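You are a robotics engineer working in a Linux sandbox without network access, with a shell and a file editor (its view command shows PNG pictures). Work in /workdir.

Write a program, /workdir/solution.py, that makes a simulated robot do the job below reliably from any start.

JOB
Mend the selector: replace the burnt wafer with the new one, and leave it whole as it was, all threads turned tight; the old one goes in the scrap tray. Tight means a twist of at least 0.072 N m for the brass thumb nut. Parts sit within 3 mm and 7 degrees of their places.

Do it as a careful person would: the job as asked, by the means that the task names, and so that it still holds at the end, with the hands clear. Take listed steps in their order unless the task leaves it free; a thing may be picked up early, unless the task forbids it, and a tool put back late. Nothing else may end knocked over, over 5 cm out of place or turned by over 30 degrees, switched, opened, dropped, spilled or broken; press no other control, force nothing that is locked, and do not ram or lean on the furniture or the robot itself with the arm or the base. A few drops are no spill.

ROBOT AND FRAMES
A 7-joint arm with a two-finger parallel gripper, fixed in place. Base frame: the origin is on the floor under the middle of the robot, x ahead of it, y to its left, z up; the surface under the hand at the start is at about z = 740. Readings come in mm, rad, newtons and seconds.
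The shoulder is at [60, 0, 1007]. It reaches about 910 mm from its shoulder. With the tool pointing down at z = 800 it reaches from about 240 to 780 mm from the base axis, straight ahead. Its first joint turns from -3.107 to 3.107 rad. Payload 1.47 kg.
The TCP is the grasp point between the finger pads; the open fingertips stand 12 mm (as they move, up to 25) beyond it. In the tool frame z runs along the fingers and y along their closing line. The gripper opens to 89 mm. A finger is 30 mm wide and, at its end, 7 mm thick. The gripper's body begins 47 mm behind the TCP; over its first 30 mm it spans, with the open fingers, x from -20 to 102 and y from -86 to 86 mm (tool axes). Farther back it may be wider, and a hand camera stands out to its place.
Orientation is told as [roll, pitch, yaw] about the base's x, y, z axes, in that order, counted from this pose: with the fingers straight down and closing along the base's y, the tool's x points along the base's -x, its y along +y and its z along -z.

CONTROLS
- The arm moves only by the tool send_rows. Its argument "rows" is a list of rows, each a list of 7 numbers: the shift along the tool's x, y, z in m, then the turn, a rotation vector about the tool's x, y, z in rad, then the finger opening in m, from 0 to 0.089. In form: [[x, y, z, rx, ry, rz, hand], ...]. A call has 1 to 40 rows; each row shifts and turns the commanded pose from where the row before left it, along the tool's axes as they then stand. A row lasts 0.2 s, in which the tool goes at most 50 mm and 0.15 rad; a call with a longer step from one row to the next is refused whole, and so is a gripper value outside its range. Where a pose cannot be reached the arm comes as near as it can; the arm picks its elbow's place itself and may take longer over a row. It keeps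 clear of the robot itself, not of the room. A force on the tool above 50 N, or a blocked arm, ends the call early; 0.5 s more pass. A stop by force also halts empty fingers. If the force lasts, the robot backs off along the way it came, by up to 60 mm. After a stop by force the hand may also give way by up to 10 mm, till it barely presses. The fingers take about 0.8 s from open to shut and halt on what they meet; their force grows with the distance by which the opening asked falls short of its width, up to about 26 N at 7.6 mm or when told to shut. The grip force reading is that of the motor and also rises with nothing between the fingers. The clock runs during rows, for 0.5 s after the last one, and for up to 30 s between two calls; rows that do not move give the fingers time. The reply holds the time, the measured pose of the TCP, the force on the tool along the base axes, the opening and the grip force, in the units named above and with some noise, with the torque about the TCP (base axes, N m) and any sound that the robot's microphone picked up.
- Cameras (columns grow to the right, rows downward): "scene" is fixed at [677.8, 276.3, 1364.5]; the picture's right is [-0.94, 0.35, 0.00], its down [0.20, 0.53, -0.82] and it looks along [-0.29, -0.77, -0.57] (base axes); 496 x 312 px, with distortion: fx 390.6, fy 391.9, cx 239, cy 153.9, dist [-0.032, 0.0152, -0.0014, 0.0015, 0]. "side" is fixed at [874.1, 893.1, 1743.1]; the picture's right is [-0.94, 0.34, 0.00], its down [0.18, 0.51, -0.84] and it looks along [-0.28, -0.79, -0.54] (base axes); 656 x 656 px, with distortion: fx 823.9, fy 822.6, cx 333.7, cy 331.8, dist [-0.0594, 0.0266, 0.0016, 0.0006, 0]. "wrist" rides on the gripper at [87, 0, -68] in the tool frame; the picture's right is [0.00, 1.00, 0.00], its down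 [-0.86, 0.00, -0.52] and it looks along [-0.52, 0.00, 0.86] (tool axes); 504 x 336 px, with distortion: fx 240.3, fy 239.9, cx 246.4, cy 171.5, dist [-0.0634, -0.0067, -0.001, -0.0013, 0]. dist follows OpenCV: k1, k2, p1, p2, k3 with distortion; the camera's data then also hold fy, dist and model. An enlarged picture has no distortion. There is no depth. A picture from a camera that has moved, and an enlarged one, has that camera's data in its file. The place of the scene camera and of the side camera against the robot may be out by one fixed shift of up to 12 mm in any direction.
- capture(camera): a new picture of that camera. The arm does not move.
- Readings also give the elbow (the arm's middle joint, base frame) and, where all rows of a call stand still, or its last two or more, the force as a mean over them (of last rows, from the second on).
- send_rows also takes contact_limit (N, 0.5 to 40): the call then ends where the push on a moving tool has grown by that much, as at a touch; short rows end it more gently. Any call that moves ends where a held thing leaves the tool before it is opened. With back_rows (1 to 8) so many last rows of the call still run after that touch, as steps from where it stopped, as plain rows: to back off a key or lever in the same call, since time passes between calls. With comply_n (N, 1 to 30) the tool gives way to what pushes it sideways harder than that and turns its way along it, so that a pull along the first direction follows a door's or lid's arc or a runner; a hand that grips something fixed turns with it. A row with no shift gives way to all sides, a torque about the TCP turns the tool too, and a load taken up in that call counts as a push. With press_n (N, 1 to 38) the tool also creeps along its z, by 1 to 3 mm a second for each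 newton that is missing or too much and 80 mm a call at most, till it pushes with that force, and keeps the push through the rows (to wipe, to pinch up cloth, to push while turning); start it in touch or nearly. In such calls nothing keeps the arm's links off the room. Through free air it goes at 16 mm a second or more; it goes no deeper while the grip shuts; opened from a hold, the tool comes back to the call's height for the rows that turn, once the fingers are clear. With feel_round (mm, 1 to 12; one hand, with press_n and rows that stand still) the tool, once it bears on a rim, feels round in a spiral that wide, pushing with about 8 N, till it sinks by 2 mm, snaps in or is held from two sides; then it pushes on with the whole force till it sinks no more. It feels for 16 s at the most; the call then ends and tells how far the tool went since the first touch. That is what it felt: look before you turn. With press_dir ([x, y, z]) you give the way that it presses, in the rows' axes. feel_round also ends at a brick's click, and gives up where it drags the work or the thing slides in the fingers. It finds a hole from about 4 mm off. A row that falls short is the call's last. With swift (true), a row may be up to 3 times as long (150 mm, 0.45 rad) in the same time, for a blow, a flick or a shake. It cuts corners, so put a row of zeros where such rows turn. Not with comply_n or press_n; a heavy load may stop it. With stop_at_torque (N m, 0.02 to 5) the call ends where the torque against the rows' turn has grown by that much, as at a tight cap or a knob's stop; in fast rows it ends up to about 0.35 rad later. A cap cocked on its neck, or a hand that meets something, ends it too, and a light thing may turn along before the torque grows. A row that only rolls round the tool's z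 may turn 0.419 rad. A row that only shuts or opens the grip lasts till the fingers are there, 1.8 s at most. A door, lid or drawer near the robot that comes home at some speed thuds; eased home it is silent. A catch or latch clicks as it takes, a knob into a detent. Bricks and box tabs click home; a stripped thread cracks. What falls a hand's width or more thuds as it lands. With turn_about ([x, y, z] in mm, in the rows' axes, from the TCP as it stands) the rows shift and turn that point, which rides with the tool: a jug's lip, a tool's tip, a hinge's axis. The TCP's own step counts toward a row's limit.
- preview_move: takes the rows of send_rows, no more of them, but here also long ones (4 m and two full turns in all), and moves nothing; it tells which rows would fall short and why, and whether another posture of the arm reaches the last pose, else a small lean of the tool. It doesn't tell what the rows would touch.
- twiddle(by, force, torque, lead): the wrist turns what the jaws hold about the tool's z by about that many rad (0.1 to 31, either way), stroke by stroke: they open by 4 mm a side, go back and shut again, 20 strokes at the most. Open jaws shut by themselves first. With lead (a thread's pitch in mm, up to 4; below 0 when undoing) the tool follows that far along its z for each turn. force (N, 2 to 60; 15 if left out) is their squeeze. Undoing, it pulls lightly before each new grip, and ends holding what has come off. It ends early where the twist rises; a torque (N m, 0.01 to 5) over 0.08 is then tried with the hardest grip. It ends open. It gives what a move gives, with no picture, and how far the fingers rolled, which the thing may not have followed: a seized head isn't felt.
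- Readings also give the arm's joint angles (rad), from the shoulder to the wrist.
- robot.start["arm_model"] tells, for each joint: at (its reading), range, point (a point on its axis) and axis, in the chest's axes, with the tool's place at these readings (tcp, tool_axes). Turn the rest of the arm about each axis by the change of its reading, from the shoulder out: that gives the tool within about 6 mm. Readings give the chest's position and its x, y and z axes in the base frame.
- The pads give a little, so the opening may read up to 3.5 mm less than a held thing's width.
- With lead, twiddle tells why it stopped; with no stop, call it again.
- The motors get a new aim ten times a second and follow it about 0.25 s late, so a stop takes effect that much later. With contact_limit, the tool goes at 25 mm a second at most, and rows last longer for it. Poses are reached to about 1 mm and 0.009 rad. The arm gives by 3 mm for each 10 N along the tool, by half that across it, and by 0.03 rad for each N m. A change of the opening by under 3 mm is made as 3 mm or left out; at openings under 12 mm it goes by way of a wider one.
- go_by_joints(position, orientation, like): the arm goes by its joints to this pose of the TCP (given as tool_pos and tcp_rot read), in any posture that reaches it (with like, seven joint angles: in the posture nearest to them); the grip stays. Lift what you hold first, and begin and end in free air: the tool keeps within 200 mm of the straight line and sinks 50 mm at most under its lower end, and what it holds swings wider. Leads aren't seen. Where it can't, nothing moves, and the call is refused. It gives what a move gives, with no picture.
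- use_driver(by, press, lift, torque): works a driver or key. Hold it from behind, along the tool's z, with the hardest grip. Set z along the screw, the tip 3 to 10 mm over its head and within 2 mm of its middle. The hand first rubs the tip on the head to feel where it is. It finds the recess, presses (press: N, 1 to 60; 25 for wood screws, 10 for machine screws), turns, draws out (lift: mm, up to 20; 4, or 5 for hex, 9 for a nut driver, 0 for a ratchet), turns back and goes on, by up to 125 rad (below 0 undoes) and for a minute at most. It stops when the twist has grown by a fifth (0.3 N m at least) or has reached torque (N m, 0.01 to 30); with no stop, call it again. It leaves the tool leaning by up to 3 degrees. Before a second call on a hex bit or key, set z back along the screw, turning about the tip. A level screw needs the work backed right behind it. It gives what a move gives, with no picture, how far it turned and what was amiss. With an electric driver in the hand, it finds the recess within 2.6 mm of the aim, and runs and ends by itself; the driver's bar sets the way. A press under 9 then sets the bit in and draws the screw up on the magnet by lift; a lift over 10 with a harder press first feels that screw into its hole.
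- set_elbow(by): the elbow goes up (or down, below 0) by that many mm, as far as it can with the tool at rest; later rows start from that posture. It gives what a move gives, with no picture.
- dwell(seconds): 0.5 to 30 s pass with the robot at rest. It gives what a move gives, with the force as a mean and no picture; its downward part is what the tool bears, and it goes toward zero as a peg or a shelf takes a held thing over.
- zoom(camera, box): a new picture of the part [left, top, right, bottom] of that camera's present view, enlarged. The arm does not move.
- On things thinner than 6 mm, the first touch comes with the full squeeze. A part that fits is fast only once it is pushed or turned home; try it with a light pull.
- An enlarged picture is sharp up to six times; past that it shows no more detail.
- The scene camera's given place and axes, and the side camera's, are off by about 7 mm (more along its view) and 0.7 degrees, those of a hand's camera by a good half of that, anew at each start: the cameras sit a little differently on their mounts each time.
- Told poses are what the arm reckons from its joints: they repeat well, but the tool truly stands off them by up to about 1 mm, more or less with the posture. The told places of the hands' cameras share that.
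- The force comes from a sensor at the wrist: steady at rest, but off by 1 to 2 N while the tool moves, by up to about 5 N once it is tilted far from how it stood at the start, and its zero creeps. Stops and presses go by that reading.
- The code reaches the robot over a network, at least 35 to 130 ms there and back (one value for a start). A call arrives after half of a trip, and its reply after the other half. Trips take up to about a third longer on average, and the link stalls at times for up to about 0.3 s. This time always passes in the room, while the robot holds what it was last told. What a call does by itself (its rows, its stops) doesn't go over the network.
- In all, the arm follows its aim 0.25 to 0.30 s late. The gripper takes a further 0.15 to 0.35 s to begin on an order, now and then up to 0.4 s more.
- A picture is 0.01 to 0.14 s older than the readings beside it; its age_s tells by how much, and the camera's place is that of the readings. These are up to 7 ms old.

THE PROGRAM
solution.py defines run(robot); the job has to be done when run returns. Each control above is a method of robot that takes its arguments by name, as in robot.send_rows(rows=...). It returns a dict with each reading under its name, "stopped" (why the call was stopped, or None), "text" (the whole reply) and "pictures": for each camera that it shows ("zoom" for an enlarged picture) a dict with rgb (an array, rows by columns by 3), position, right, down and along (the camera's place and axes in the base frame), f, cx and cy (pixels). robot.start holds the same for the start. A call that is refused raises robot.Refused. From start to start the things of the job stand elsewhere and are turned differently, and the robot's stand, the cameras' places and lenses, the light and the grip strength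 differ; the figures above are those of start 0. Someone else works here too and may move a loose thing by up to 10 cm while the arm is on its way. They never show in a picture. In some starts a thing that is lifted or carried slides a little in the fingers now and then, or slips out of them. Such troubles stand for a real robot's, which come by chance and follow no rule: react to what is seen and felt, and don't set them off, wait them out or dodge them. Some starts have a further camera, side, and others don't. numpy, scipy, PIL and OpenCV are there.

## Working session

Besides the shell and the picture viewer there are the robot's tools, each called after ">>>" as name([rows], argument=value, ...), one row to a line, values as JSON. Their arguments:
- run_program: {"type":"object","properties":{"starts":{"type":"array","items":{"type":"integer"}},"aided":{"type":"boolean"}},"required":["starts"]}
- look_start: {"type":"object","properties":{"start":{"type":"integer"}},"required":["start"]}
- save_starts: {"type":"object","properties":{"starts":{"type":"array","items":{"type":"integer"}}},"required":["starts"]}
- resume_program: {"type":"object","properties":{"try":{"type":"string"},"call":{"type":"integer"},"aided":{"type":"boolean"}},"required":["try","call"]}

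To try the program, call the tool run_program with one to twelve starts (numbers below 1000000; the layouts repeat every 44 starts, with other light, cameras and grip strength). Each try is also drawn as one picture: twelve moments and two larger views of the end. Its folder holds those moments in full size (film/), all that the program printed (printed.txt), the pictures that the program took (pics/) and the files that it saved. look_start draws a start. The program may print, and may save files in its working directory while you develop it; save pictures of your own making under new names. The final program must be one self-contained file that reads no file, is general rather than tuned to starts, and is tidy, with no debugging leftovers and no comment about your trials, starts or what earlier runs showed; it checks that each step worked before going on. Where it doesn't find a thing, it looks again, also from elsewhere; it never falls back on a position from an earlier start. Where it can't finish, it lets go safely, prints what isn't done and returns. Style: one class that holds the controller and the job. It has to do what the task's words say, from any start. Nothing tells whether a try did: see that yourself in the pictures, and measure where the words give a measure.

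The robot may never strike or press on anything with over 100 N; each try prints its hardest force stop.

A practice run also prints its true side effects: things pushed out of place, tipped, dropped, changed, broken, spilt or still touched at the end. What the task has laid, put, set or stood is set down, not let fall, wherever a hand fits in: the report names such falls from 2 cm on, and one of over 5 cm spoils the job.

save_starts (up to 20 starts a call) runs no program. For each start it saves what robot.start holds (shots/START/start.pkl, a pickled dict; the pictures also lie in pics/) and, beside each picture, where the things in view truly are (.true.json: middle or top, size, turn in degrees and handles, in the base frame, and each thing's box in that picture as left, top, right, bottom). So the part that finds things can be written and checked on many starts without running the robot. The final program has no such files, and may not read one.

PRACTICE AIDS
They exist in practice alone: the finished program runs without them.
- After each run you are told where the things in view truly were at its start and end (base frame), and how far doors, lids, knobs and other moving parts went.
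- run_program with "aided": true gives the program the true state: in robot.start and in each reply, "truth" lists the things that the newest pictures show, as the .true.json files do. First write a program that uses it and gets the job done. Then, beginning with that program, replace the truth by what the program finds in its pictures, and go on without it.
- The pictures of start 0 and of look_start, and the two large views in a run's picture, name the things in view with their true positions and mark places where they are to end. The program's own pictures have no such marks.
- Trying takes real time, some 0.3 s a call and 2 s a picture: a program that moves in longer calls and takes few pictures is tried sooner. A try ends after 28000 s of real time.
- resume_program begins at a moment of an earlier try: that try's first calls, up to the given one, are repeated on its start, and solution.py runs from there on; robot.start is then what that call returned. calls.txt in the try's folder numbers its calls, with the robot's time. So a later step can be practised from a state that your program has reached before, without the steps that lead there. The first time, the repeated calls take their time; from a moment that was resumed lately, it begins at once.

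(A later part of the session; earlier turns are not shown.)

```bash
cd /workdir/dev && ls -la && cat build.sh && cat geo.py
```

```text
total 160
drwxr-xr-x 3 agent agent  4096 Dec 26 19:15 .
drwxr-xr-x 8 agent agent  4096 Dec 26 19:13 ..
-rwxr-xr-x 1 agent agent   378 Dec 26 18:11 build.sh
-rw-r--r-- 1 agent agent  2066 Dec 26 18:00 cal.pkl
-rw-r--r-- 1 agent agent 32795 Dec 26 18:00 feat.pkl
-rw-r--r-- 1 agent agent 13127 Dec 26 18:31 geo.py
-rw-r--r-- 1 agent agent  5695 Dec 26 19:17 hooks.py
-rw-r--r-- 1 agent agent 25648 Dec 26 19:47 main.py
-rw-r--r-- 1 agent agent  2115 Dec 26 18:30 offl.py
drwxr-xr-x 2 agent agent  4096 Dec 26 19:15 old
-rw-r--r-- 1 agent agent  6096 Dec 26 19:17 parts.py
-rw-r--r-- 1 agent agent  1315 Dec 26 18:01 shapes.py
-rw-r--r-- 1 agent agent  1079 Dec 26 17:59 t1.py
-rw-r--r-- 1 agent agent  2645 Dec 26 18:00 t2.py
-rw-r--r-- 1 agent agent   360 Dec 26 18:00 t3.py
-rw-r--r-- 1 agent agent  1657 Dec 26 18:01 t4.py
-rw-r--r-- 1 agent agent   729 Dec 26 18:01 t5.py
-rw-r--r-- 1 agent agent  1040 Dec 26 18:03 t6.py
-rw-r--r-- 1 agent agent   752 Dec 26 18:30 t7.py
-rw-r--r-- 1 agent agent  1281 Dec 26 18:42 t8.py
-rw-r--r-- 1 agent agent   704 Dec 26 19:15 t9.py
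#!/bin/bash
# build.sh final | dev [STOP] [RUN CALL]
cd /workdir/dev
if [ "$1" = final ]; then cat geo.py parts.py main.py > ../solution.py
else
  R=None; [ -n "$3" ] && R="('$3', $4)"
  (cat geo.py parts.py main.py; echo; echo "STOP = ${2:-99}; RESUME = $R"; cat hooks.py; [ -f extra.py ] && cat extra.py) > ../solution.py
fi
python3 -m py_compile ../solution.py && echo built
import math
from collections import namedtuple

import cv2
import numpy as np
from scipy.spatial.transform import Rotation

MAT_Z = 740.0
UP = np.array([0.0, 0.0, 1.0])
FLIP = np.diag([1.0, -1.0, -1.0, 1.0])


# ---------------------------------------------------------------- poses (4 x 4, mm)

def pose(place=(0, 0, 0), turn=(0, 0, 0)):
    """A pose from a place and a rotation vector."""
    result = np.eye(4)
    result[:3, :3] = Rotation.from_rotvec(turn).as_matrix()
    result[:3, 3] = place
    return result


def level(x, y, z, yaw):
    return pose((x, y, z), (0, 0, yaw))


def shifted(frame, by):
    """The pose moved along the base's axes."""
    return pose(by) @ frame


def yaw_of(frame):
    return math.atan2(frame[1, 0], frame[0, 0])


def turn_of(frame):
    return Rotation.from_matrix(frame[:3, :3]).as_rotvec()


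def carried(frame, points):
    return points @ frame[:3, :3].T + frame[:3, 3]


def wrap(angle):
    return (angle + math.pi) % (2 * math.pi) - math.pi


inverse = np.linalg.inv
norm = np.linalg.norm


# ---------------------------------------------------------------- shapes

def circle(radius, x=0.0, y=0.0):
    angles = np.linspace(0, 2 * math.pi, 32, endpoint=False)
    return np.stack([x + radius * np.cos(angles), y + radius * np.sin(angles)], 1)


def box(width, depth, x=0.0, y=0.0, corner=0.0):
    points = []
    for quarter, (sx, sy) in enumerate(((1, 1), (-1, 1), (-1, -1), (1, -1))):
        for angle in (quarter + np.linspace(0, 1, 4 if corner else 1)) * math.pi / 2:
            points.append((x + sx * (width / 2 - corner) + corner * math.cos(angle),
                           y + sy * (depth / 2 - corner) + corner * math.sin(angle)))
    return np.array(points)


def line(outline, z, spacing=2.0):
    """A closed flat outline, as points and tangents."""
    points, tangents = [], []
    for a, b in zip(outline, np.roll(outline, -1, 0)):
        count = max(1, round(norm(b - a) / spacing))
        for share in (np.arange(count) + 0.5) / count:
            points.append([*(a + share * (b - a)), z])
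            tangents.append([*((b - a) / norm(b - a)), 0.0])
    return {"edges": [np.hstack([points, tangents])]}


def block(outline, bottom, top):
    """A convex prism that hides what lies behind it, as half spaces."""
    sides = np.roll(outline, -1, 0) - outline
    normals = np.stack([sides[:, 1], -sides[:, 0]], 1) / norm(sides, axis=1)[:, None]
    walls = np.column_stack([normals, np.zeros(len(normals)), -(normals * outline).sum(1)])
    return {"solids": [np.vstack([walls, [0, 0, 1, -top], [0, 0, -1, bottom]])]}


def prism(outline, bottom, top):
    return shape(block(outline, bottom, top), line(outline, top), line(outline, bottom, 4.0))


def drum(radius, bottom, top, x=0.0, y=0.0):
    return shape(prism(circle(radius, x, y), bottom, top), {"drums": [(x, y, radius, bottom, top)]})


def shape(*pieces):
    return {key: [item for piece in pieces for item in piece.get(key, [])]
            for key in ("edges", "solids", "drums")}


def placed(piece, x, y, z):
    """The shape moved within its frame."""
    by = np.array([x, y, z], float)
    return {"edges": [edges + [*by, 0, 0, 0] for edges in piece["edges"]],
            "solids": solids_at(piece, pose(by)),
            "drums": [(a + x, b + y, r, low + z, high + z) for a, b, r, low, high in piece["drums"]]}


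def solids_at(piece, frame):
    return [planes @ inverse(frame) for planes in piece["solids"]]


def hidden(points, eye, solids):
    """Which points the solids hide from the eye."""
    result = np.zeros(len(points), bool)
    for planes in solids:
        near = planes[:, :3] @ eye + planes[:, 3] + 0.2
        slope = points @ planes[:, :3].T + planes[:, 3] + 0.2 - near
        cut = -near / np.where(abs(slope) < 1e-9, 1e-9, slope)
        enter = np.where(slope < 0, cut, 0).max(1)
        leave = np.where(slope >= 0, cut, 1).min(1)
        result |= enter < np.minimum(leave, 1)
    return result


# ---------------------------------------------------------------- pictures

def project(view, points):
    local = carried(inverse(view["pose"]), np.asarray(points, float))
    depth = np.maximum(local[..., 2], 1.0)
    x, y = local[..., 0] / depth, local[..., 1] / depth
    if "dist" in view:
        k1, k2, p1, p2, k3 = view["dist"]
        r2 = np.minimum(x * x + y * y, 2.5)
        gain = 1 + r2 * (k1 + r2 * (k2 + r2 * k3))
        x, y = (x * gain + 2 * p1 * x * y + p2 * (r2 + 2 * x * x),
                y * gain + p1 * (r2 + 2 * y * y) + 2 * p2 * x * y)
    return np.stack([view["cx"] + view["f"] * x, view["cy"] + view.get("fy", view["f"]) * y], -1)


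def lookup(image, pixels):
    flat = pixels.reshape(-1, 2).astype(np.float32)
    grid = np.pad(flat, ((0, -len(flat) % 512), (0, 0))).reshape(-1, 512, 2)
    values = cv2.remap(image, grid, None, cv2.INTER_LINEAR)
    return values.reshape(-1, *image.shape[2:])[:len(flat)].reshape(pixels.shape[:-1] + image.shape[2:])


def in_picture(view, pixels, margin=3):
    height, width = view["rgb"].shape[:2]
    return ((pixels > margin) & (pixels < (width - 1 - margin, height - 1 - margin))).all(-1)


def edge_strength(view, pixels, normals, blur):
    """How strongly the colour changes along the normals, less the change across them."""
    if ("slopes", blur) not in view:
        smooth = cv2.GaussianBlur(view["rgb"].astype(np.float32), (0, 0), blur)
        dx = cv2.Sobel(smooth, cv2.CV_32F, 1, 0) * blur / 8
        dy = cv2.Sobel(smooth, cv2.CV_32F, 0, 1) * blur / 8
        view["slopes", blur] = np.dstack([(dx * dx).sum(2), (dx * dy).sum(2), (dy * dy).sum(2)])
    xx, xy, yy = np.moveaxis(lookup(view["slopes", blur], pixels), -1, 0)
    nx, ny = normals[..., 0], normals[..., 1]
    along = np.maximum(xx * nx * nx + 2 * xy * nx * ny + yy * ny * ny, 0)
    return np.maximum(np.sqrt(along) - np.sqrt(np.maximum(xx + yy - along, 0)), 0)


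def visible_edges(view, piece, frame):
    """The edge points that show in the view (in the shape's frame) and their normals in the picture."""
    eye = carried(inverse(frame), view["pose"][:3, 3])
    edges = list(piece["edges"])
    for x, y, radius, bottom, top in piece["drums"]:
        distance = math.hypot(eye[0] - x, eye[1] - y)
        if distance > 3 * radius:
            for side in (1, -1):
                angle = math.atan2(eye[1] - y, eye[0] - x) + side * math.acos(radius / distance)
                edges.append(np.array([[x + radius * math.cos(angle), y + radius * math.sin(angle), z, 0, 0, 1]
                                       for z in np.arange(bottom + 0.75, top, 1.5)]))
    edges = np.vstack(edges)
    points = edges[:, :3]
    pixels = project(view, carried(frame, points))
    tangents = project(view, carried(frame, points + 0.1 * edges[:, 3:])) - pixels
    normals = tangents[:, ::-1] * (1, -1) / (norm(tangents, axis=1)[:, None] + 1e-9)
    keep = in_picture(view, pixels) & ~hidden(points, eye, piece["solids"])
    keep &= ~hidden(carried(frame, points), view["pose"][:3, 3], view["screens"])
    return points[keep], normals[keep]


def pixels_per_mm(view, frame):
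    return view["f"] / max(carried(inverse(view["pose"]), frame[:3, 3])[2], 20.0)


def match_edges(view, piece, frame, reach):
    """For each visible edge point, the picture's edge within reach (pixels) and a weight."""
    points, normals = visible_edges(view, piece, frame)
    if len(points) == 0:
        return points, normals, normals, np.zeros(0)
    pixels = project(view, carried(frame, points))
    steps = np.arange(-reach, reach + 0.1, 0.5)
    strength = edge_strength(view, pixels[:, None] + steps[:, None] * normals[:, None], normals[:, None], 1.0)
    left, middle, right = strength[:, :-2], strength[:, 1:-1], strength[:, 2:]
    merit = np.sqrt(middle) * ((middle >= left) & (middle > right)) * np.exp(-(steps[1:-1] / reach) ** 2)
    best = np.arange(len(points)), merit.argmax(1)
    bend = np.maximum(2 * middle[best] - left[best] - right[best], 1e-6)
    offset = steps[1:-1][best[1]] + 0.25 * np.clip((right[best] - left[best]) / bend, -1, 1)
    weights = (merit[best] > 0) * middle[best] ** 2 / (middle[best] ** 2 + 25)
    return points, normals, pixels + offset[:, None] * normals, weights


def solve(misses, weights, spread, start, tolerance):
    """Robust least squares: the values that make misses(values) small, held near zero by their spread."""
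    values, spread = np.array(start, float), np.array(spread, float)
    free = np.flatnonzero(spread)
    for _ in range(4):
        now = misses(values)
        slopes = np.stack([(misses(values + 1e-4 * np.eye(len(values))[k]) - now) / 1e-4 for k in free], 1)
        trust = weights / (1 + (now / tolerance) ** 2) ** 2
        prior = spread[free] ** -2.0
        values[free] -= np.linalg.solve(slopes.T @ (slopes * trust[:, None]) + np.diag(prior),
                                        slopes.T @ (trust * now) + prior * values[free])
    return values


def edge_misses(view, frame, matches):
    points, normals, pixels, _ = matches
    return ((project(view, carried(frame, points)) - pixels) * normals).sum(1)


def refine(views, piece, frame, spread, reach=1.5):
    """The pose near frame that fits the edges best, and the share of them that it explains.

    spread gives the doubt in the shape's x, y, z and its turns about them; reach is in mm."""
    values = np.zeros(6)

    def moved(by):
        return frame @ pose(by[:3], by[3:])

    widest = max(3.0, reach * pixels_per_mm(views[0], frame))
    for width in (widest, max(3.0, widest / 2), 3.0, 2.5):
        matches = [match_edges(view, piece, moved(values), round(2 * width) / 2) for view in views]
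        weights = np.concatenate([match[3] for match in matches])
        if len(weights) < 12:
            return frame, 0.0

        def misses(by):
            return np.concatenate([edge_misses(view, moved(by), match) for view, match in zip(views, matches)])

        values = solve(misses, weights, spread, values, width / 2)
    close = abs(misses(values)) < max(1.2, 0.33 * pixels_per_mm(views[0], frame))
    return moved(values), float(np.mean(weights * close))


def sweep(view, piece, frames, span, step=1.0, count=1):
    """The poses that fit the edges best, of the given ones and their level shifts by up to span."""
    blur = max(1.0, round(1.2 * step * pixels_per_mm(view, frames[0])) / 2)
    ticks = np.arange(-span, span + step / 2, step)
    shifts = np.stack(np.meshgrid(ticks, ticks, 0.0), -1).reshape(-1, 3)
    scores = np.zeros((len(frames), len(shifts)))
    for k, frame in enumerate(frames):
        points, normals = visible_edges(view, piece, frame)
        if len(points) >= 12:
            every = 1 + len(points) // (250 if len(shifts) < 2000 else 90)
            pixels = project(view, carried(frame, points[::every]) + shifts[:, None])
            strength = edge_strength(view, pixels, normals[::every], blur)
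            scores[k] = (strength / (strength + 6)).mean(1)
    found = []
    for _ in range(count):
        k, j = np.unravel_index(scores.argmax(), scores.shape)
        found.append(shifted(frames[k], shifts[j]))
        scores[:, norm(shifts - shifts[j], axis=1) < 15] = 0
    return found


def variants(frame, degrees=(0,), rises=(0,)):
    return [frame @ level(0, 0, rise, math.radians(turn)) for turn in degrees for rise in rises]


def calibrate(views, piece, frames):
    """The camera's offset from its told place, and the one level pose of the shape, from fits to single views."""
    matches = [match_edges(view, piece, frame, 3.0) for view, frame in zip(views, frames)]
    middle = level(*np.mean([frame[:2, 3] for frame in frames], 0), MAT_Z, yaw_of(frames[0]))

    def unpack(values):
        return pose(values[:3], values[3:6]), middle @ level(values[6], values[7], 0, values[8])

    def misses(values):
        offset, frame = unpack(values)
        return np.concatenate([
            edge_misses({**view, "pose": shifted(view["pose"], values[9 + 3 * k:12 + 3 * k]) @ offset}, frame, match)
            for k, (view, match) in enumerate(zip(views, matches))])

    weights = np.concatenate([match[3] for match in matches]) / 20
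    spread = [4] * 3 + [0.01] * 3 + [10, 10, 0.1] + [0.15] * 3 * len(views)
    values = np.zeros(len(spread))
    for tolerance in (100.0, 3.0, 1.0):
        values = solve(misses, weights, spread, values, tolerance)
    return unpack(values)


def camera_pose(picture):
    result = pose(picture["position"])
    axes = np.column_stack([picture["right"], picture["down"], picture["along"]])
    result[:3, :3] = Rotation.from_matrix(axes).as_matrix()
    return result


def along_ray(view, frame, rises):
    """The pose moved up or down along the line of sight."""
    ray = view["pose"][:3, 3] - frame[:3, 3]
    return [shifted(frame, ray * rise / ray[2]) for rise in rises]


def colours_at(view, points):
    pixels = project(view, points)
    colours = lookup(cv2.GaussianBlur(view["rgb"].astype(np.float32), (0, 0), 1.0), pixels)
    return colours, in_picture(view, pixels)


def chroma(colours):
    return (colours + 5) / (colours + 5).sum(-1, keepdims=True)
```

```bash
cd /workdir/dev && cat parts.py
```

```text
# ---------------------------------------------------------------- the things of the job
# Frames lie in the middle of the underside: x along the length, y away from the red stripe, z up.

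# width: across the grip; gap: the opening to come in with; waist: height of the middle of the gripped band;
# depth: how far the fingertips should pass the waist; x, z: the part's seat in the selector.
Part = namedtuple("Part", "name kind height width gap waist depth x z")

BURNT_WAFER = Part("burnt wafer", "wafer", 6, 50, 66, 3, 6, 0, 76)
NEW_WAFER = BURNT_WAFER._replace(name="new wafer")
LEFT_SPACER = Part("left spacer", "spacer", 18, 12, 26, 9, 4, -32, 82)
RIGHT_SPACER = LEFT_SPACER._replace(name="right spacer", x=32)
PLATE = Part("scale plate", "plate", 5, 52, 68, 2.5, 5, 0, 100)
LEFT_NUT = Part("left thumb nut", "nut", 14, 18.5, 27, 9.5, 5, -32, 105)
RIGHT_NUT = LEFT_NUT._replace(name="right thumb nut", x=32)
KNOB = Part("knob", "knob", 20, 23.7, 40, 11, 6, 0, 108)
TRAY = Part("scrap tray", "tray", 25, 130, 0, 0, 0, 0, 0)

UPPER_PARTS = [LEFT_SPACER, RIGHT_SPACER, PLATE, LEFT_NUT, RIGHT_NUT, KNOB]
FLAT, ROUND = ("wafer", "plate"), ("spacer", "nut")
STUD_TOP, SHAFT_TOP = 115.0, 121.0
THREAD_PITCH = 0.8
TIGHTENING = 0.14      # N m, about twice of what counts as tight


def holes(z):
    return shape(line(circle(3.1, 32), z), line(circle(3.1, -32), z), line(circle(3.5), z))


def post(radius, top, x):
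    return shape(block(circle(radius, x), 34, top), line(circle(radius - 0.7, x)[::2], top))


SHAPES = {
    "wafer": shape(prism(np.array([(40, -8), (40, 8), (14.5, 25), (-14.5, 25),
                                   (-40, 8), (-40, -8), (-14.5, -25), (14.5, -25)]), 0, 6), holes(6)),
    "plate": shape(prism(box(92, 52, corner=5), 0, 5), holes(5), line(box(80.5, 3.25, 0, -23.2), 5.1)),
    "spacer": shape(drum(6.3, 0.3, 17.8), line(circle(3.2), 17.8)),
    "nut": shape(block(circle(9), 5, 13.5), block(circle(6.5), 0, 5), {"drums": [(0, 0, 9.25, 5.5, 13)]},
                 line(circle(8.8), 14), line(circle(9.2), 5.2, 4.0), line(circle(2.8), 14)),
    "knob": shape(drum(13.5, 0, 2), block(circle(11.7), 2, 19), {"drums": [(0, 0, 11.8, 4, 18)]},
                  line(circle(11.25), 20.3), line(box(2.3, 10.4, 0, -6), 20.3, 1.0)),
    "tray": shape(line(box(130, 150, corner=8), 25, 4.0),
                  *[block(wall, 0, 24) for side in (1, -1)
                    for wall in (box(3, 150, side * 63.5), box(130, 3, 0, side * 73.5))]),
}
BASE_SHAPE = shape(block(box(146, 106), 0, 33.5), line(box(141.3, 101.2), 33.8, 3.0),
                   line(box(80.5, 6, 0, -45.2), 34),
                   *[line(circle(2.75, x, y)[::3], 34.4) for x in (-64.3, 64.3) for y in (-44.3, 44.3)],
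                   post(2.5, STUD_TOP, 32), post(2.5, STUD_TOP, -32), post(3, SHAFT_TOP, 0),
                   block(circle(6, 32), 34, 76), block(circle(6, -32), 34, 76),
                   {"solids": placed(SHAPES["wafer"], 0, 0, 52)["solids"]})

# ---------------------------------------------------------------- the arm and the hand

SHOULDER = np.array([60.0, 0.0, 1007.0])
WRIST_LENGTH = 247.0   # from the wrist's middle to the TCP
WRIST_REACH = 718.0    # from the shoulder to the wrist's middle
CLEAR_Z = 910.0        # the TCP's height at which a held part passes over the selector
ROLL_LIMIT = 2.6       # of the last joint
STROKE_RISE = THREAD_PITCH * ROLL_LIMIT / math.pi   # of a nut in one stroke of the last joint


def tip_length(opening):
    """How far the fingertips stand beyond the TCP."""
    return math.sqrt(55 ** 2 - (opening / 2 - 9) ** 2) - 29.8


def finger(side, opening):
    """The solids of one finger in the tool's frame."""
    return shape(block(box(31, 9, 0, side * (opening / 2 + 4.5)), -50, tip_length(opening) + 0.5),
                 block(box(33, 24, 0, side * (opening / 2 + 12)), -50, tip_length(opening) - 17))


def lattice(step, *ranges):
    axes = [np.linspace(low, high, 1 + math.ceil((high - low) / step)) for low, high in ranges]
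    return np.stack(np.meshgrid(*axes), -1).reshape(-1, len(ranges))


def hand_points(part):
    """Points that fill the hand as it comes in to grip the part, in the tool's frame."""
    inner, tip = part.gap / 2 - 1, tip_length(part.width)
    one = np.vstack([lattice(4, (-15, 15), (inner, inner + 9), (tip - 17, tip)),
                     lattice(5, (-17, 17), (inner, inner + 26), (-47, tip - 17))])
    return np.vstack([one, one * (1, -1, 1), lattice(7, (-22, 104), (-86, 86), (-61, -47)),
                      lattice(16, (-45, 110), (-86, 86), (-240, -77))])


def clashes(points, solids):
    return any(((points @ planes[:, :3].T + planes[:, 3]).max(1) < 0.3).any() for planes in solids)


def bearing(place):
    return math.atan2(place[1] - SHOULDER[1], place[0] - SHOULDER[0])


def overreach(tool):
    return norm(tool[:3, 3] - WRIST_LENGTH * tool[:3, 2] - SHOULDER) - WRIST_REACH


def within_reach(tool):
    """The tool's pose, drawn towards the robot as far as it must be."""
    while overreach(tool) > 0:
        angle = bearing(tool[:3, 3])
        tool = shifted(tool, (-2 * math.cos(angle), -2 * math.sin(angle), 0))
    return tool


def roll_of(tool):
    """About where the last joint stands at this pose."""
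    return wrap(bearing(tool[:3, 3]) - math.atan2(tool[0, 1], -tool[1, 1]))


def at_height(frame, z):
    return shifted(frame, UP * (z - frame[2, 3]))


def raised(frame, by):
    return shifted(frame, UP * by)


def turned(frame, turn, about):
    """The pose turned by a rotation vector in the base's axes about a point."""
    return pose(about, turn) @ shifted(frame, -np.asarray(about))


def grip_of(part, depth=None, pitch=0.0, along=0.0):
    """The tool's pose in the frame of a part that it grips; a pitch above 0 lifts the camera's side."""
    depth = part.depth if depth is None else depth
    return pose((0, 0, part.waist), (0, -pitch, 0)) @ pose((along, 0, tip_length(part.width) - depth)) @ FLIP


class Unfinished(Exception):
    """A step that could not be done."""


class Slipped(Exception):
    """The held part has left the fingers."""
```

```bash
cd /workdir/dev && cat main.py
```

```text
class SelectorRepair:
    def __init__(self, robot):
        self.robot = robot
        self.reading_shift = np.zeros(3)
        self.read(robot.start)
        self.aim = self.tool
        self.hand = self.opening
        wrist = robot.start["pictures"]["wrist"]
        self.lens = {key: wrist[key] for key in ("f", "fy", "cx", "cy", "dist")}
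        self.picture_size = np.array(wrist["rgb"].shape[1::-1])
        self.sightings = []    # (tool, camera) as told, for each picture
        self.align_readings(camera_pose(wrist))
        self.camera_offset = np.eye(4)
        self.selector = None
        self.stack = [BURNT_WAFER] + UPPER_PARTS
        self.lying = {}        # the poses of the loose things, as last seen
        self.held = None
        self.in_hand = None    # the held part's pose in the tool's frame

    # ------------------------------------------------------------ moving

    def read(self, reply):
        self.tool = pose(reply["tool_pos"] + self.reading_shift)
        self.tool[:3, :3] = Rotation.from_euler("xyz", reply["tcp_rot"]).as_matrix() @ np.diag([-1, 1, -1])
        self.force = np.array(reply["ft_force"])
        self.opening = reply["opening"]
        self.stopped = reply["stopped"] or ""

    def send(self, course, rest=0, **options):
        """Sends a row for each item of the course: a pose to go to, or a finger opening. True if nothing stopped it."""
        start, rows = self.aim, []
        for item in course + [None] * rest:
            step = np.eye(4)
            if isinstance(item, np.ndarray):
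                step, self.aim = inverse(self.aim) @ item, item
            elif item is not None:
                self.hand = item
            rows.append(np.round([*step[:3, 3] / 1000, *turn_of(step), self.hand / 1000], 7).tolist())
        for first in range(0, len(rows), 40):
            self.read(self.robot.send_rows(rows=rows[first:first + 40], **options))
            if self.stopped:
                way = (self.aim - start)[:3, 3]
                self.aim = shifted(self.aim, way * ((self.tool - self.aim)[:3, 3] @ way) / max(way @ way, 1e-6))
                break
        miss = inverse(self.aim) @ self.tool
        astray = norm(miss[:3, 3]) > 4 + 0.4 * norm(self.force) or norm(turn_of(miss)) > 0.04
        if astray or "now the measured one" in self.stopped:
            self.aim = self.tool
        if self.held and self.opening < self.held.width - 4:
            self.held = None
            raise Slipped
        return not (self.stopped or astray)

    @staticmethod
    def stretch(start, end, step):
        """Poses along the straight way from start to end."""
        shift, turn = (end - start)[:3, 3], turn_of(inverse(start) @ end)
        count = max(1, math.ceil(norm(shift) / step - 0.01), math.ceil(norm(turn) / 0.14))
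        return [shifted(start, shift * k / count) @ pose(turn=turn * k / count) for k in range(1, count + 1)]

    @staticmethod
    def rolled(start, angle):
        """Poses that turn the tool about its own axis; above 0 is the way that tightens."""
        count = max(1, math.ceil(abs(angle) / 0.41))
        return [start @ level(0, 0, 0, angle * k / count) for k in range(1, count + 1)]

    def move(self, *legs, **options):
        """Goes straight through legs of (pose, mm a row)."""
        poses = [self.aim]
        for end, step in legs:
            poses += self.stretch(poses[-1], end, step)
        return self.send(poses[1:], **options)

    def travel(self, target, hand=None):
        """Goes up, over the selector and down to the target, never through the last joint's stop."""
        if hand:
            self.hand = hand
        height = max(CLEAR_Z - 15 * bool(self.held), min(self.aim[2, 3], target[2, 3]))
        start = within_reach(at_height(self.aim, max(height, self.aim[2, 3])))
        end = within_reach(at_height(target, max(height, target[2, 3])))
        swing = wrap(bearing(end[:3, 3]) - bearing(start[:3, 3])) - (roll_of(end) - roll_of(start))
        half = shifted(turned(start, UP * swing / 2, start[:3, 3]), (end - start)[:3, 3] / 2)
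        ways = [start, half, end, target] if abs(swing) > 2 else [start, end, target]
        if norm((target - self.aim)[:2, 3]) < 12 and norm(turn_of(inverse(self.aim) @ target)) < 0.2:
            ways = [target]
        ways = [way for way, last in zip(ways, [self.aim] + ways) if not np.allclose(way, last, atol=1e-3)]
        arrived = self.move(*[(way, 45) for way in ways], rest=1)
        if not arrived and (self.stopped or not self.move((target, 20), rest=1, contact_limit=10)):
            raise Unfinished(f"the arm did not get to its place ({self.stopped or 'out of reach'})")
        self.aim = shifted(self.aim, 0.3 * (self.tool - self.aim)[:3, 3])

    def press(self, force, course=(), rest=3, **options):
        """Pushes straight down with that force, through the course, and eases off again."""
        before = self.aim
        self.send(list(course), rest, press_n=force, press_dir=(-self.aim[2, :3]).tolist(), **options)
        self.aim = before
        for _ in range(4):
            self.aim = shifted(self.aim, (self.tool - self.aim)[:3, 3])
            if self.force[2] < 2.5:
                break
            self.move((raised(self.aim, 0.45 * self.force[2]), 10), rest=2)

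    def close_on(self, part):
        """Shuts the fingers. True if they hold something as wide as the part."""
        self.send([0])
        if not part.width - 3.5 < self.opening < part.width + 1.5:
            self.send([part.gap])
            return False
        self.held = part
        return True

    def let_go(self):
        part, self.held = self.held, None
        self.send([part.gap])

    # ------------------------------------------------------------ seeing

    def align_readings(self, camera):
        """Learns the camera's mount, and the small fixed shift between its told place and the tool's."""
        self.sightings.append((shifted(self.tool, -self.reading_shift), camera))
        tools, cameras = np.array(self.sightings).swapaxes(0, 1)
        rows = np.vstack([np.hstack([tool[:3, :3], np.eye(3)]) for tool in tools] + [0.3 * np.eye(6)[3:]])
        values = np.linalg.lstsq(rows, np.append((cameras - tools)[:, :3, 3], np.zeros(3)), rcond=None)[0]
        self.mount = pose(values[:3], Rotation.from_matrix((inverse(tools) @ cameras)[:, :3, :3]).mean().as_rotvec())
        change, self.reading_shift = values[3:] - self.reading_shift, values[3:]
        self.tool, self.aim = shifted(self.tool, change), shifted(self.aim, change)

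    def look(self, point=None, span=None):
        """A picture from the hand's camera; with a point, enlarged to about span mm round it."""
        if point is None:
            picture = self.robot.capture(camera="wrist")["pictures"]["wrist"]
        else:
            camera = self.tool @ self.mount @ self.camera_offset
            middle = project({**self.lens, "pose": camera}, point)
            size = span * self.lens["f"] / norm(point - camera[:3, 3]) / self.picture_size[1]
            half = self.picture_size * np.clip(size, 1 / 6, 0.8) / 2
            middle = np.clip(middle, half, self.picture_size - half)
            corners = np.round([*(middle - half), *(middle + half)]).astype(int).tolist()
            picture = self.robot.zoom(camera="wrist", box=corners)["pictures"]["zoom"]
        told = camera_pose(picture)
        self.align_readings(told)
        tool = told @ inverse(self.mount)
        screens = [solid for side in (1, -1) for solid in solids_at(finger(side, self.opening), tool)]
        if self.held:
            screens += solids_at(SHAPES[self.held.kind], tool @ self.in_hand)
        return {**picture, "pose": told @ self.camera_offset, "tool": tool, "screens": screens}

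    def selector_shape(self):
        return shape(BASE_SHAPE, *[placed(SHAPES[part.kind], part.x, 0, part.z) for part in self.stack])

    def seat_of(self, part):
        return self.selector @ pose((part.x, 0, part.z))

    @staticmethod
    def over(frame, z, back=0.0):
        """The tool's pose at height z over a frame, moved back from the camera's side."""
        return within_reach(at_height(frame @ pose((-back, 0, 0)) @ FLIP, z))

    def first_bearing(self):
        """The direction in which the fixed camera shows the most of the blue mat."""
        picture = self.robot.start["pictures"]["scene"]
        angles = np.radians(np.arange(-170, 171, 5))
        radii = np.arange(380, 700, 20)
        points = np.stack([SHOULDER[0] + np.outer(np.cos(angles), radii), np.outer(np.sin(angles), radii),
                           np.full((len(angles), len(radii)), MAT_Z)], -1)
        colours, seen = colours_at({**picture, "pose": camera_pose(picture)}, points)
        blue = chroma(colours) @ (-1, 0, 1)
        votes = (seen & (blue > np.percentile(blue[seen], 60))).sum(1)
        return angles[np.convolve(votes, np.hanning(13), "same").argmax()]

    def fit_selector(self, guess):
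        """One enlarged view of the selector, and its pose in it, however the camera is set."""
        piece = self.selector_shape()
        view = self.look(guess[:3, 3] + 95 * UP, 135)
        frame = sweep(view, piece, variants(guess, (-4, -2, 0, 2, 4), range(-12, 13, 4)), 21, 1.5)[0]
        frame = sweep(view, piece, variants(frame, (-1, 0, 1), (-2, 0, 2)), 3)[0]
        frame, share = refine([view], piece, frame, (5, 5, 5, 0.01, 0.01, 0.05))
        return view, frame, share

    def find_selector(self):
        first = self.first_bearing()
        for turn in (0, -0.5, 0.5, -1.0, 1.0, -1.5, 1.5):
            angle = float(np.clip(first + turn, -2.9, 2.9))
            outward = np.array([math.cos(angle), math.sin(angle), 0])
            place = SHOULDER + 520 * outward + 43 * UP
            try:
                self.read(self.robot.go_by_joints(position=place.tolist(), like=[angle, 0.2, 0, 1.5, 0, 1.4, 1.57],
                                                  orientation=[0.0, 0.0, wrap(angle + math.pi / 2)]))
            except self.robot.Refused:
                continue
            self.aim = level(*(place + self.reading_shift), angle - math.pi / 2) @ FLIP
            self.send([89])
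            view = self.look()
            middle = level(*(place + 90 * outward)[:2], MAT_Z, angle - math.pi / 2)
            for degrees in (range(-32, 33, 4), range(36, 325, 6)):
                for guess in sweep(view, self.selector_shape(), variants(middle, degrees), 200, 4.0, 2):
                    _, frame, share = self.fit_selector(guess)
                    if share > 0.5:
                        self.selector = level(*frame[:2, 3], MAT_Z, yaw_of(frame))
                        return
        raise Unfinished("the selector was not found")

    def calibrate_camera(self):
        """Looks at the selector from several sides, to learn its pose and the camera's true place on the hand."""
        views, frames = [], []
        facing = bearing(self.selector[:3, 3])
        for roll, z, back in ((1.57, 950, 30), (-1.57, 915, 25), (0, 915, 30), (1.57, 895, 0)):
            self.travel(self.over(level(*self.selector[:3, 3], facing - roll), z, back), 89)
            view, frame, share = self.fit_selector(self.selector)
            if share > 0.55:
                views.append(view)
                frames.append(frame)
        if len(views) < 3:
            return False
        offset, selector = calibrate(views, self.selector_shape(), frames)
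        views = [{**view, "pose": view["pose"] @ offset} for view in views]
        if refine(views, self.selector_shape(), selector, (1, 1, 0, 0, 0, 0.01), 0.5)[1] < 0.45:
            return False
        self.camera_offset, self.selector = self.camera_offset @ offset, selector
        return True

    def check_selector(self):
        """Looks whether the selector stands where it stood, and follows it if not. True if it does."""
        piece = self.selector_shape()
        view = self.look(self.selector[:3, 3] + 70 * UP, 150)
        frame, share = refine([view], piece, self.selector, (3, 3, 0, 0, 0, 0.03))
        if share > 0.5 and norm((frame - self.selector)[:3, 3]) < 1.0:
            return True
        if share < 0.5:
            guess = sweep(self.look(), piece, variants(self.selector, range(-40, 41, 4)), 120, 3.0)[0]
            self.travel(self.over(guess, CLEAR_Z, 10))
            view, frame, _ = self.fit_selector(guess)
            frame, share = refine([view], piece, level(*frame[:2, 3], MAT_Z, yaw_of(frame)), (3, 3, 0, 0, 0, 0.03))
        if share < 0.5:
            raise Unfinished("the selector was lost from sight")
        self.selector = frame
        return False

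    def look_closely(self, part, frame):
        """The pose of a loose part that lies about at frame, or None."""
        self.travel(within_reach(raised(frame @ grip_of(part), 60)), part.gap)
        view = self.look(frame[:3, 3] + part.height / 2 * UP, max(75, 2 * part.width + 10))
        turns = (0,) if part.kind in ROUND else (-8, -4, 0, 4, 8)
        frame = sweep(view, SHAPES[part.kind], variants(frame, turns), 8, 0.5)[0]
        frame, share = refine([view], SHAPES[part.kind], frame, (3, 3, 0, 0, 0, 0.1 * (len(turns) > 1)), 1.0)
        return frame if share > 0.4 else None

    def search(self, part, middle, z):
        spot = level(*middle[:2], z, yaw_of(self.selector))
        self.travel(self.over(spot, 960, 30), None if self.held else 89)
        view = self.look()
        for guess in sweep(view, SHAPES[part.kind], variants(spot, range(-90, 90, 6)), 130, 3.0, 3):
            near = self.look(guess[:3, 3] + part.height * UP, 1.5 * part.width + 40)
            frame = sweep(near, SHAPES[part.kind], variants(guess, (-4, -2, 0, 2, 4)), 6)[0]
            frame, share = refine([near], SHAPES[part.kind], frame, (3, 3, 0, 0, 0, 0.1))
            if share > 0.5:
                return frame
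        raise Unfinished(f"the {part.name} was not found")

    def measure_held(self):
        """Sees how the part sits in the fingers. A slide takes it down or tips it about the closing line."""
        part, self.held = self.held, None
        piece = SHAPES[part.kind]
        view = self.look(carried(self.tool @ self.in_hand, part.height / 2 * UP), max(65, part.width + 35))
        self.held = part
        expected = view["tool"] @ self.in_hand
        flat = part.kind in FLAT
        turn = 0.05 * flat
        frame = sweep(view, piece, [expected], 1.0, 0.5)[0]
        frame, share = refine([view], piece, frame, (2, 2, 0, 0, 0.03 * flat, turn), 0.8)
        if share < (0.7 if flat else 0.5) or abs((inverse(expected) @ frame)[0, 3]) > 1.1:
            middle = pose((0, 0, part.waist))
            slid = [raised(expected, -down) @ middle @ pose(turn=(0, math.radians(tilt), 0)) @ inverse(middle)
                    for down in np.arange(-2, 12, 0.7) for tilt in range(-15, 16, 3)]
            other = sweep(view, piece, slid, 2.0 if flat else 0.5, 0.5)[0]
            other, other_share = refine([view], piece, other, (1 if flat else 0.02, 2, 3, 0.02, 0.1, turn), 0.8)
            if other_share > share - 0.05:
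                frame, share = other, other_share
        if share > 0.4:
            self.in_hand = inverse(view["tool"]) @ frame
        return share > 0.4

    # ------------------------------------------------------------ picking up and putting down

    def obstacles(self, but=None):
        solids = solids_at(self.selector_shape(), self.selector)
        for part, frame in self.lying.items():
            if part is not but:
                solids += solids_at(SHAPES[part.kind], frame)
        return solids

    def choose_grip(self, part, frame):
        """The handiest pose of the tool that grips the loose part, is in reach and touches nothing else."""
        raised_up = frame[2, 3] > MAT_Z + 18
        floor = frame[2, 3] - (10 if raised_up and part.kind in FLAT else 0)
        points, solids = hand_points(part), self.obstacles(part)
        turns = (0, 180) if part.kind in FLAT else sorted(range(-165, 181, 15), key=abs)
        for pitch in np.radians([0, 10, 20, 30, 45, 60, -10, -20]):
            for along in (0, 4, -4, 8, -8, 12, -12):
                for start in variants(frame, turns):
                    corner = carried(start @ grip_of(part, 0, pitch, along),
                                     np.array([(side * 15, 0, tip_length(part.width)) for side in (1, -1)]))
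                    depth = min(part.depth, (corner[:, 2].min() - floor - 0.4) / math.cos(pitch))
                    tool = start @ grip_of(part, depth, pitch, along)
                    if (depth > 1 and overreach(raised(tool, 30)) < 0 and abs(roll_of(tool)) < 2.8
                            and not clashes(carried(tool, points), solids)):
                        return tool
        raise Unfinished(f"the {part.name} lies where it cannot be gripped")

    def reach_for(self, part, tool):
        self.travel(tool @ pose((0, 0, part.waist - part.depth - part.height - 8)), part.gap)
        return self.move((tool, 3), rest=1, contact_limit=6) or norm((self.tool - tool)[:3, 3]) < 1.5

    def take(self, part, frame, tool):
        if not (self.reach_for(part, tool) and self.close_on(part)):
            self.move((self.aim @ pose((0, 0, -30)), 10))
            return False
        self.in_hand = inverse(tool) @ frame
        self.in_hand[::2, 3] = (inverse(self.tool) @ frame)[::2, 3]
        return True

    def put_down(self, frame):
        """Sets the held part down at frame, lets go and rises."""
        part = self.held
        tool = frame @ inverse(self.in_hand)
        tips = carried(tool, np.array([(side * 15, 0, tip_length(part.width)) for side in (1, -1)]))
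        tool = raised(tool, max(0, frame[2, 3] - tips[:, 2].min()))
        self.travel(raised(tool, 12))
        self.move((raised(tool, 3), 3), (raised(tool, -3), 1), contact_limit=2.5)
        self.let_go()
        self.lying[part] = frame
        self.move((raised(self.aim, part.height + 8), 10))

    def tray_spot(self):
        frame = level(*self.lying[TRAY][:2, 3], MAT_Z + 4, yaw_of(self.selector))
        axis = np.cross(frame[:3, 3] - SHOULDER, UP)
        for lean in np.arange(0, 0.7, 0.02):
            leaned = turned(frame, axis / norm(axis) * lean, frame[:3, 3])
            if overreach(raised(leaned @ inverse(self.in_hand), 40)) < 0:
                break
        return raised(leaned, 40 * math.sin(lean))

    # ------------------------------------------------------------ taking the selector apart

    def nut_grip(self, nut, roll):
        """The tool's pose on a seated nut, with the last joint at roll."""
        place = self.seat_of(nut)[:3, 3]
        return level(*place, bearing(place) - roll) @ grip_of(nut)

    def unscrew(self, nut):
        """Turns a nut till a light pull lifts it. Returns how high it then sits on its stud."""
        start = self.nut_grip(nut, ROLL_LIMIT)
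        if not self.reach_for(nut, start):
            raise Unfinished(f"the {nut.name} could not be reached")
        for stroke in range(1, 15):
            turns = self.rolled(start, -2 * ROLL_LIMIT)
            self.send([0] + turns + [raised(turns[-1], STROKE_RISE + 3.5)], rest=3)
            if abs(self.opening - nut.width) > 3:
                break
            free = self.tool[2, 3] > self.aim[2, 3] - 1.6 and self.force[2] > -3
            end, start = raised(turns[-1], STROKE_RISE), raised(start, STROKE_RISE)
            back = roll_of(self.seat_of(nut) @ FLIP) + ROLL_LIMIT if free else 2 * ROLL_LIMIT
            self.send([end, nut.gap] + self.rolled(end, back))
            if free:
                return min(stroke * STROKE_RISE, 5.0)
        raise Unfinished(f"the {nut.name} did not come off")

    def remove(self, part):
        while True:
            self.travel(self.over(self.seat_of(part), CLEAR_Z, 10), part.gap)
            if self.check_selector():
                break
        frame = raised(self.seat_of(part), self.unscrew(part) if part.kind == "nut" else 0)
        if not self.take(part, frame, frame @ grip_of(part)):
            raise Unfinished(f"the {part.name} could not be gripped")
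        clear = MAT_Z + SHAFT_TOP + 4 - frame[2, 3]
        if not self.move((raised(self.aim, clear), 4), contact_limit=25 if part is KNOB else 8):
            raise Unfinished(f"the {part.name} did not come off")
        self.stack.remove(part)
        if part is BURNT_WAFER:
            self.put_down(self.tray_spot())
        else:
            spots = [(-85, -205), (85, -205), (0, -205), (-60, -135), (0, -135), (60, -135)]
            self.put_down(self.selector @ pose((*spots[len(self.stack) - 1], 0)))

    # ------------------------------------------------------------ putting it together

    def lower_onto(self, part):
        """Threads the held part on its posts. Returns how far over its seat it came to rest."""
        entry = (STUD_TOP if part.x else SHAFT_TOP) - part.z
        resting = {"nut": 6.5, "knob": 4.0}.get(part.kind, 1.8)
        while True:
            self.travel(raised(self.seat_of(part) @ inverse(self.in_hand), entry + 12))
            if self.check_selector():
                break
        self.measure_held()
        wanted = self.seat_of(part) @ inverse(self.in_hand)
        self.move((raised(wanted, entry + 5), 3), rest=1)
        tool = shifted(wanted, 0.7 * (wanted - self.tool)[:3, 3] * (1, 1, 0))
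        inside = min(entry, STUD_TOP - part.z) - 3
        self.move((raised(tool, entry + 2), 3), (raised(tool, inside), 1), (raised(tool, min(inside, 3)), 3),
                  (raised(tool, -2), 1), contact_limit=7)
        for wiggle in (0, 0.025, 0.05):
            if part.kind in FLAT or self.tool[2, 3] - wanted[2, 3] > resting:
                self.press(9, rest=5 + int(self.tool[2, 3] - wanted[2, 3]) // 3)
            if self.tool[2, 3] - wanted[2, 3] < resting:
                break
            if wiggle and part.kind not in ROUND:
                axis = self.seat_of(part)[:3, 3]
                self.press(5, [turned(self.aim, UP * wiggle * math.sin(phase), axis)
                               for phase in np.linspace(0, 2 * math.pi, 17)])
            self.press(8, feel_round=3)
        gap = self.tool[2, 3] - wanted[2, 3]
        if gap > resting:
            raise Unfinished(f"the {part.name} did not go on {gap}")
        return gap

    def feel_top(self, part, push=0):
        """Touches a mounted part's top with the shut fingertips, pushes if asked, and tells how high it stands."""
        tool = raised(self.seat_of(part) @ FLIP, part.height + tip_length(0))
        self.move((raised(self.aim, tool[2, 3] + 10 - self.aim[2, 3]), 10))
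        self.travel(raised(tool, 10))
        self.send([0])
        self.move((raised(tool, -3), 1), contact_limit=2.5)
        if push:
            self.press(push, rest=15)
        height = self.tool[2, 3] - tool[2, 3]
        self.move((raised(tool, 10), 10))
        return height

    def screw_on(self, nut, gap):
        """Turns down a nut that sits on its stud, gap mm over its seat, and tightens it."""
        seated = self.nut_grip(nut, -ROLL_LIMIT)
        start = raised(seated, gap)
        self.send(self.rolled(self.aim, -roll_of(self.aim) - ROLL_LIMIT) + [start])
        for _ in range(14):
            start = raised(start, -min(STROKE_RISE, start[2, 3] - seated[2, 3]))
            self.send([0, raised(start, -0.7)])
            if not self.send(self.rolled(self.aim, 2 * ROLL_LIMIT), rest=2, stop_at_torque=0.06):
                break
            end = start @ level(0, 0, 0, 2 * ROLL_LIMIT)
            self.send([end, nut.gap] + self.rolled(end, -2 * ROLL_LIMIT))
        return self.tighten()

    def tighten(self):
        self.read(self.robot.twiddle(by=4, force=26, torque=TIGHTENING, lead=THREAD_PITCH))
        self.aim, self.hand = self.tool, self.opening
        return "torque" in self.stopped

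    def install(self, part):
        frame = self.look_closely(part, self.lying.pop(part))
        if frame is None or not self.take(part, frame, self.choose_grip(part, frame)):
            raise Unfinished(f"the {part.name} could not be picked up")
        self.move((raised(self.aim, 12), 4))
        gap = self.lower_onto(part)
        self.let_go()
        self.stack.append(part)
        if part is KNOB:
            log("TOP", self.feel_top(part, 30))
        if part.kind == "nut":
            log("TIGHT", self.screw_on(part, gap), self.feel_top(part))
        if part is RIGHT_NUT:
            self.reach_for(LEFT_NUT, self.seat_of(LEFT_NUT) @ grip_of(LEFT_NUT))
            log("TIGHT2", self.tighten())

    def prepare(self):
        self.find_selector()
        if not self.calibrate_camera():
            raise Unfinished("the camera could not be calibrated")
        self.lying[TRAY] = self.search(TRAY, carried(self.selector, np.array([-200, -20, 0])), MAT_Z)
        self.lying[NEW_WAFER] = self.search(NEW_WAFER, carried(self.selector, np.array([215, -85, 0])), 762)

    def steps(self):
        return ([(self.prepare, ())] + [(self.remove, (part,)) for part in reversed([BURNT_WAFER] + UPPER_PARTS)]
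                + [(self.install, (part,)) for part in [NEW_WAFER] + UPPER_PARTS])

    def run(self):
        try:
            for step, arguments in self.steps():
                step(*arguments)
        except (Unfinished, Slipped) as problem:
            print("Not done:", repr(problem))
            self.held = None
            self.send([], rest=10)
            log("AFTER")
            self.look()
        self.travel(self.over(self.selector, CLEAR_Z + 40, 10), 89)
        self.look()


def run(robot):
    SelectorRepair(robot).run()
```

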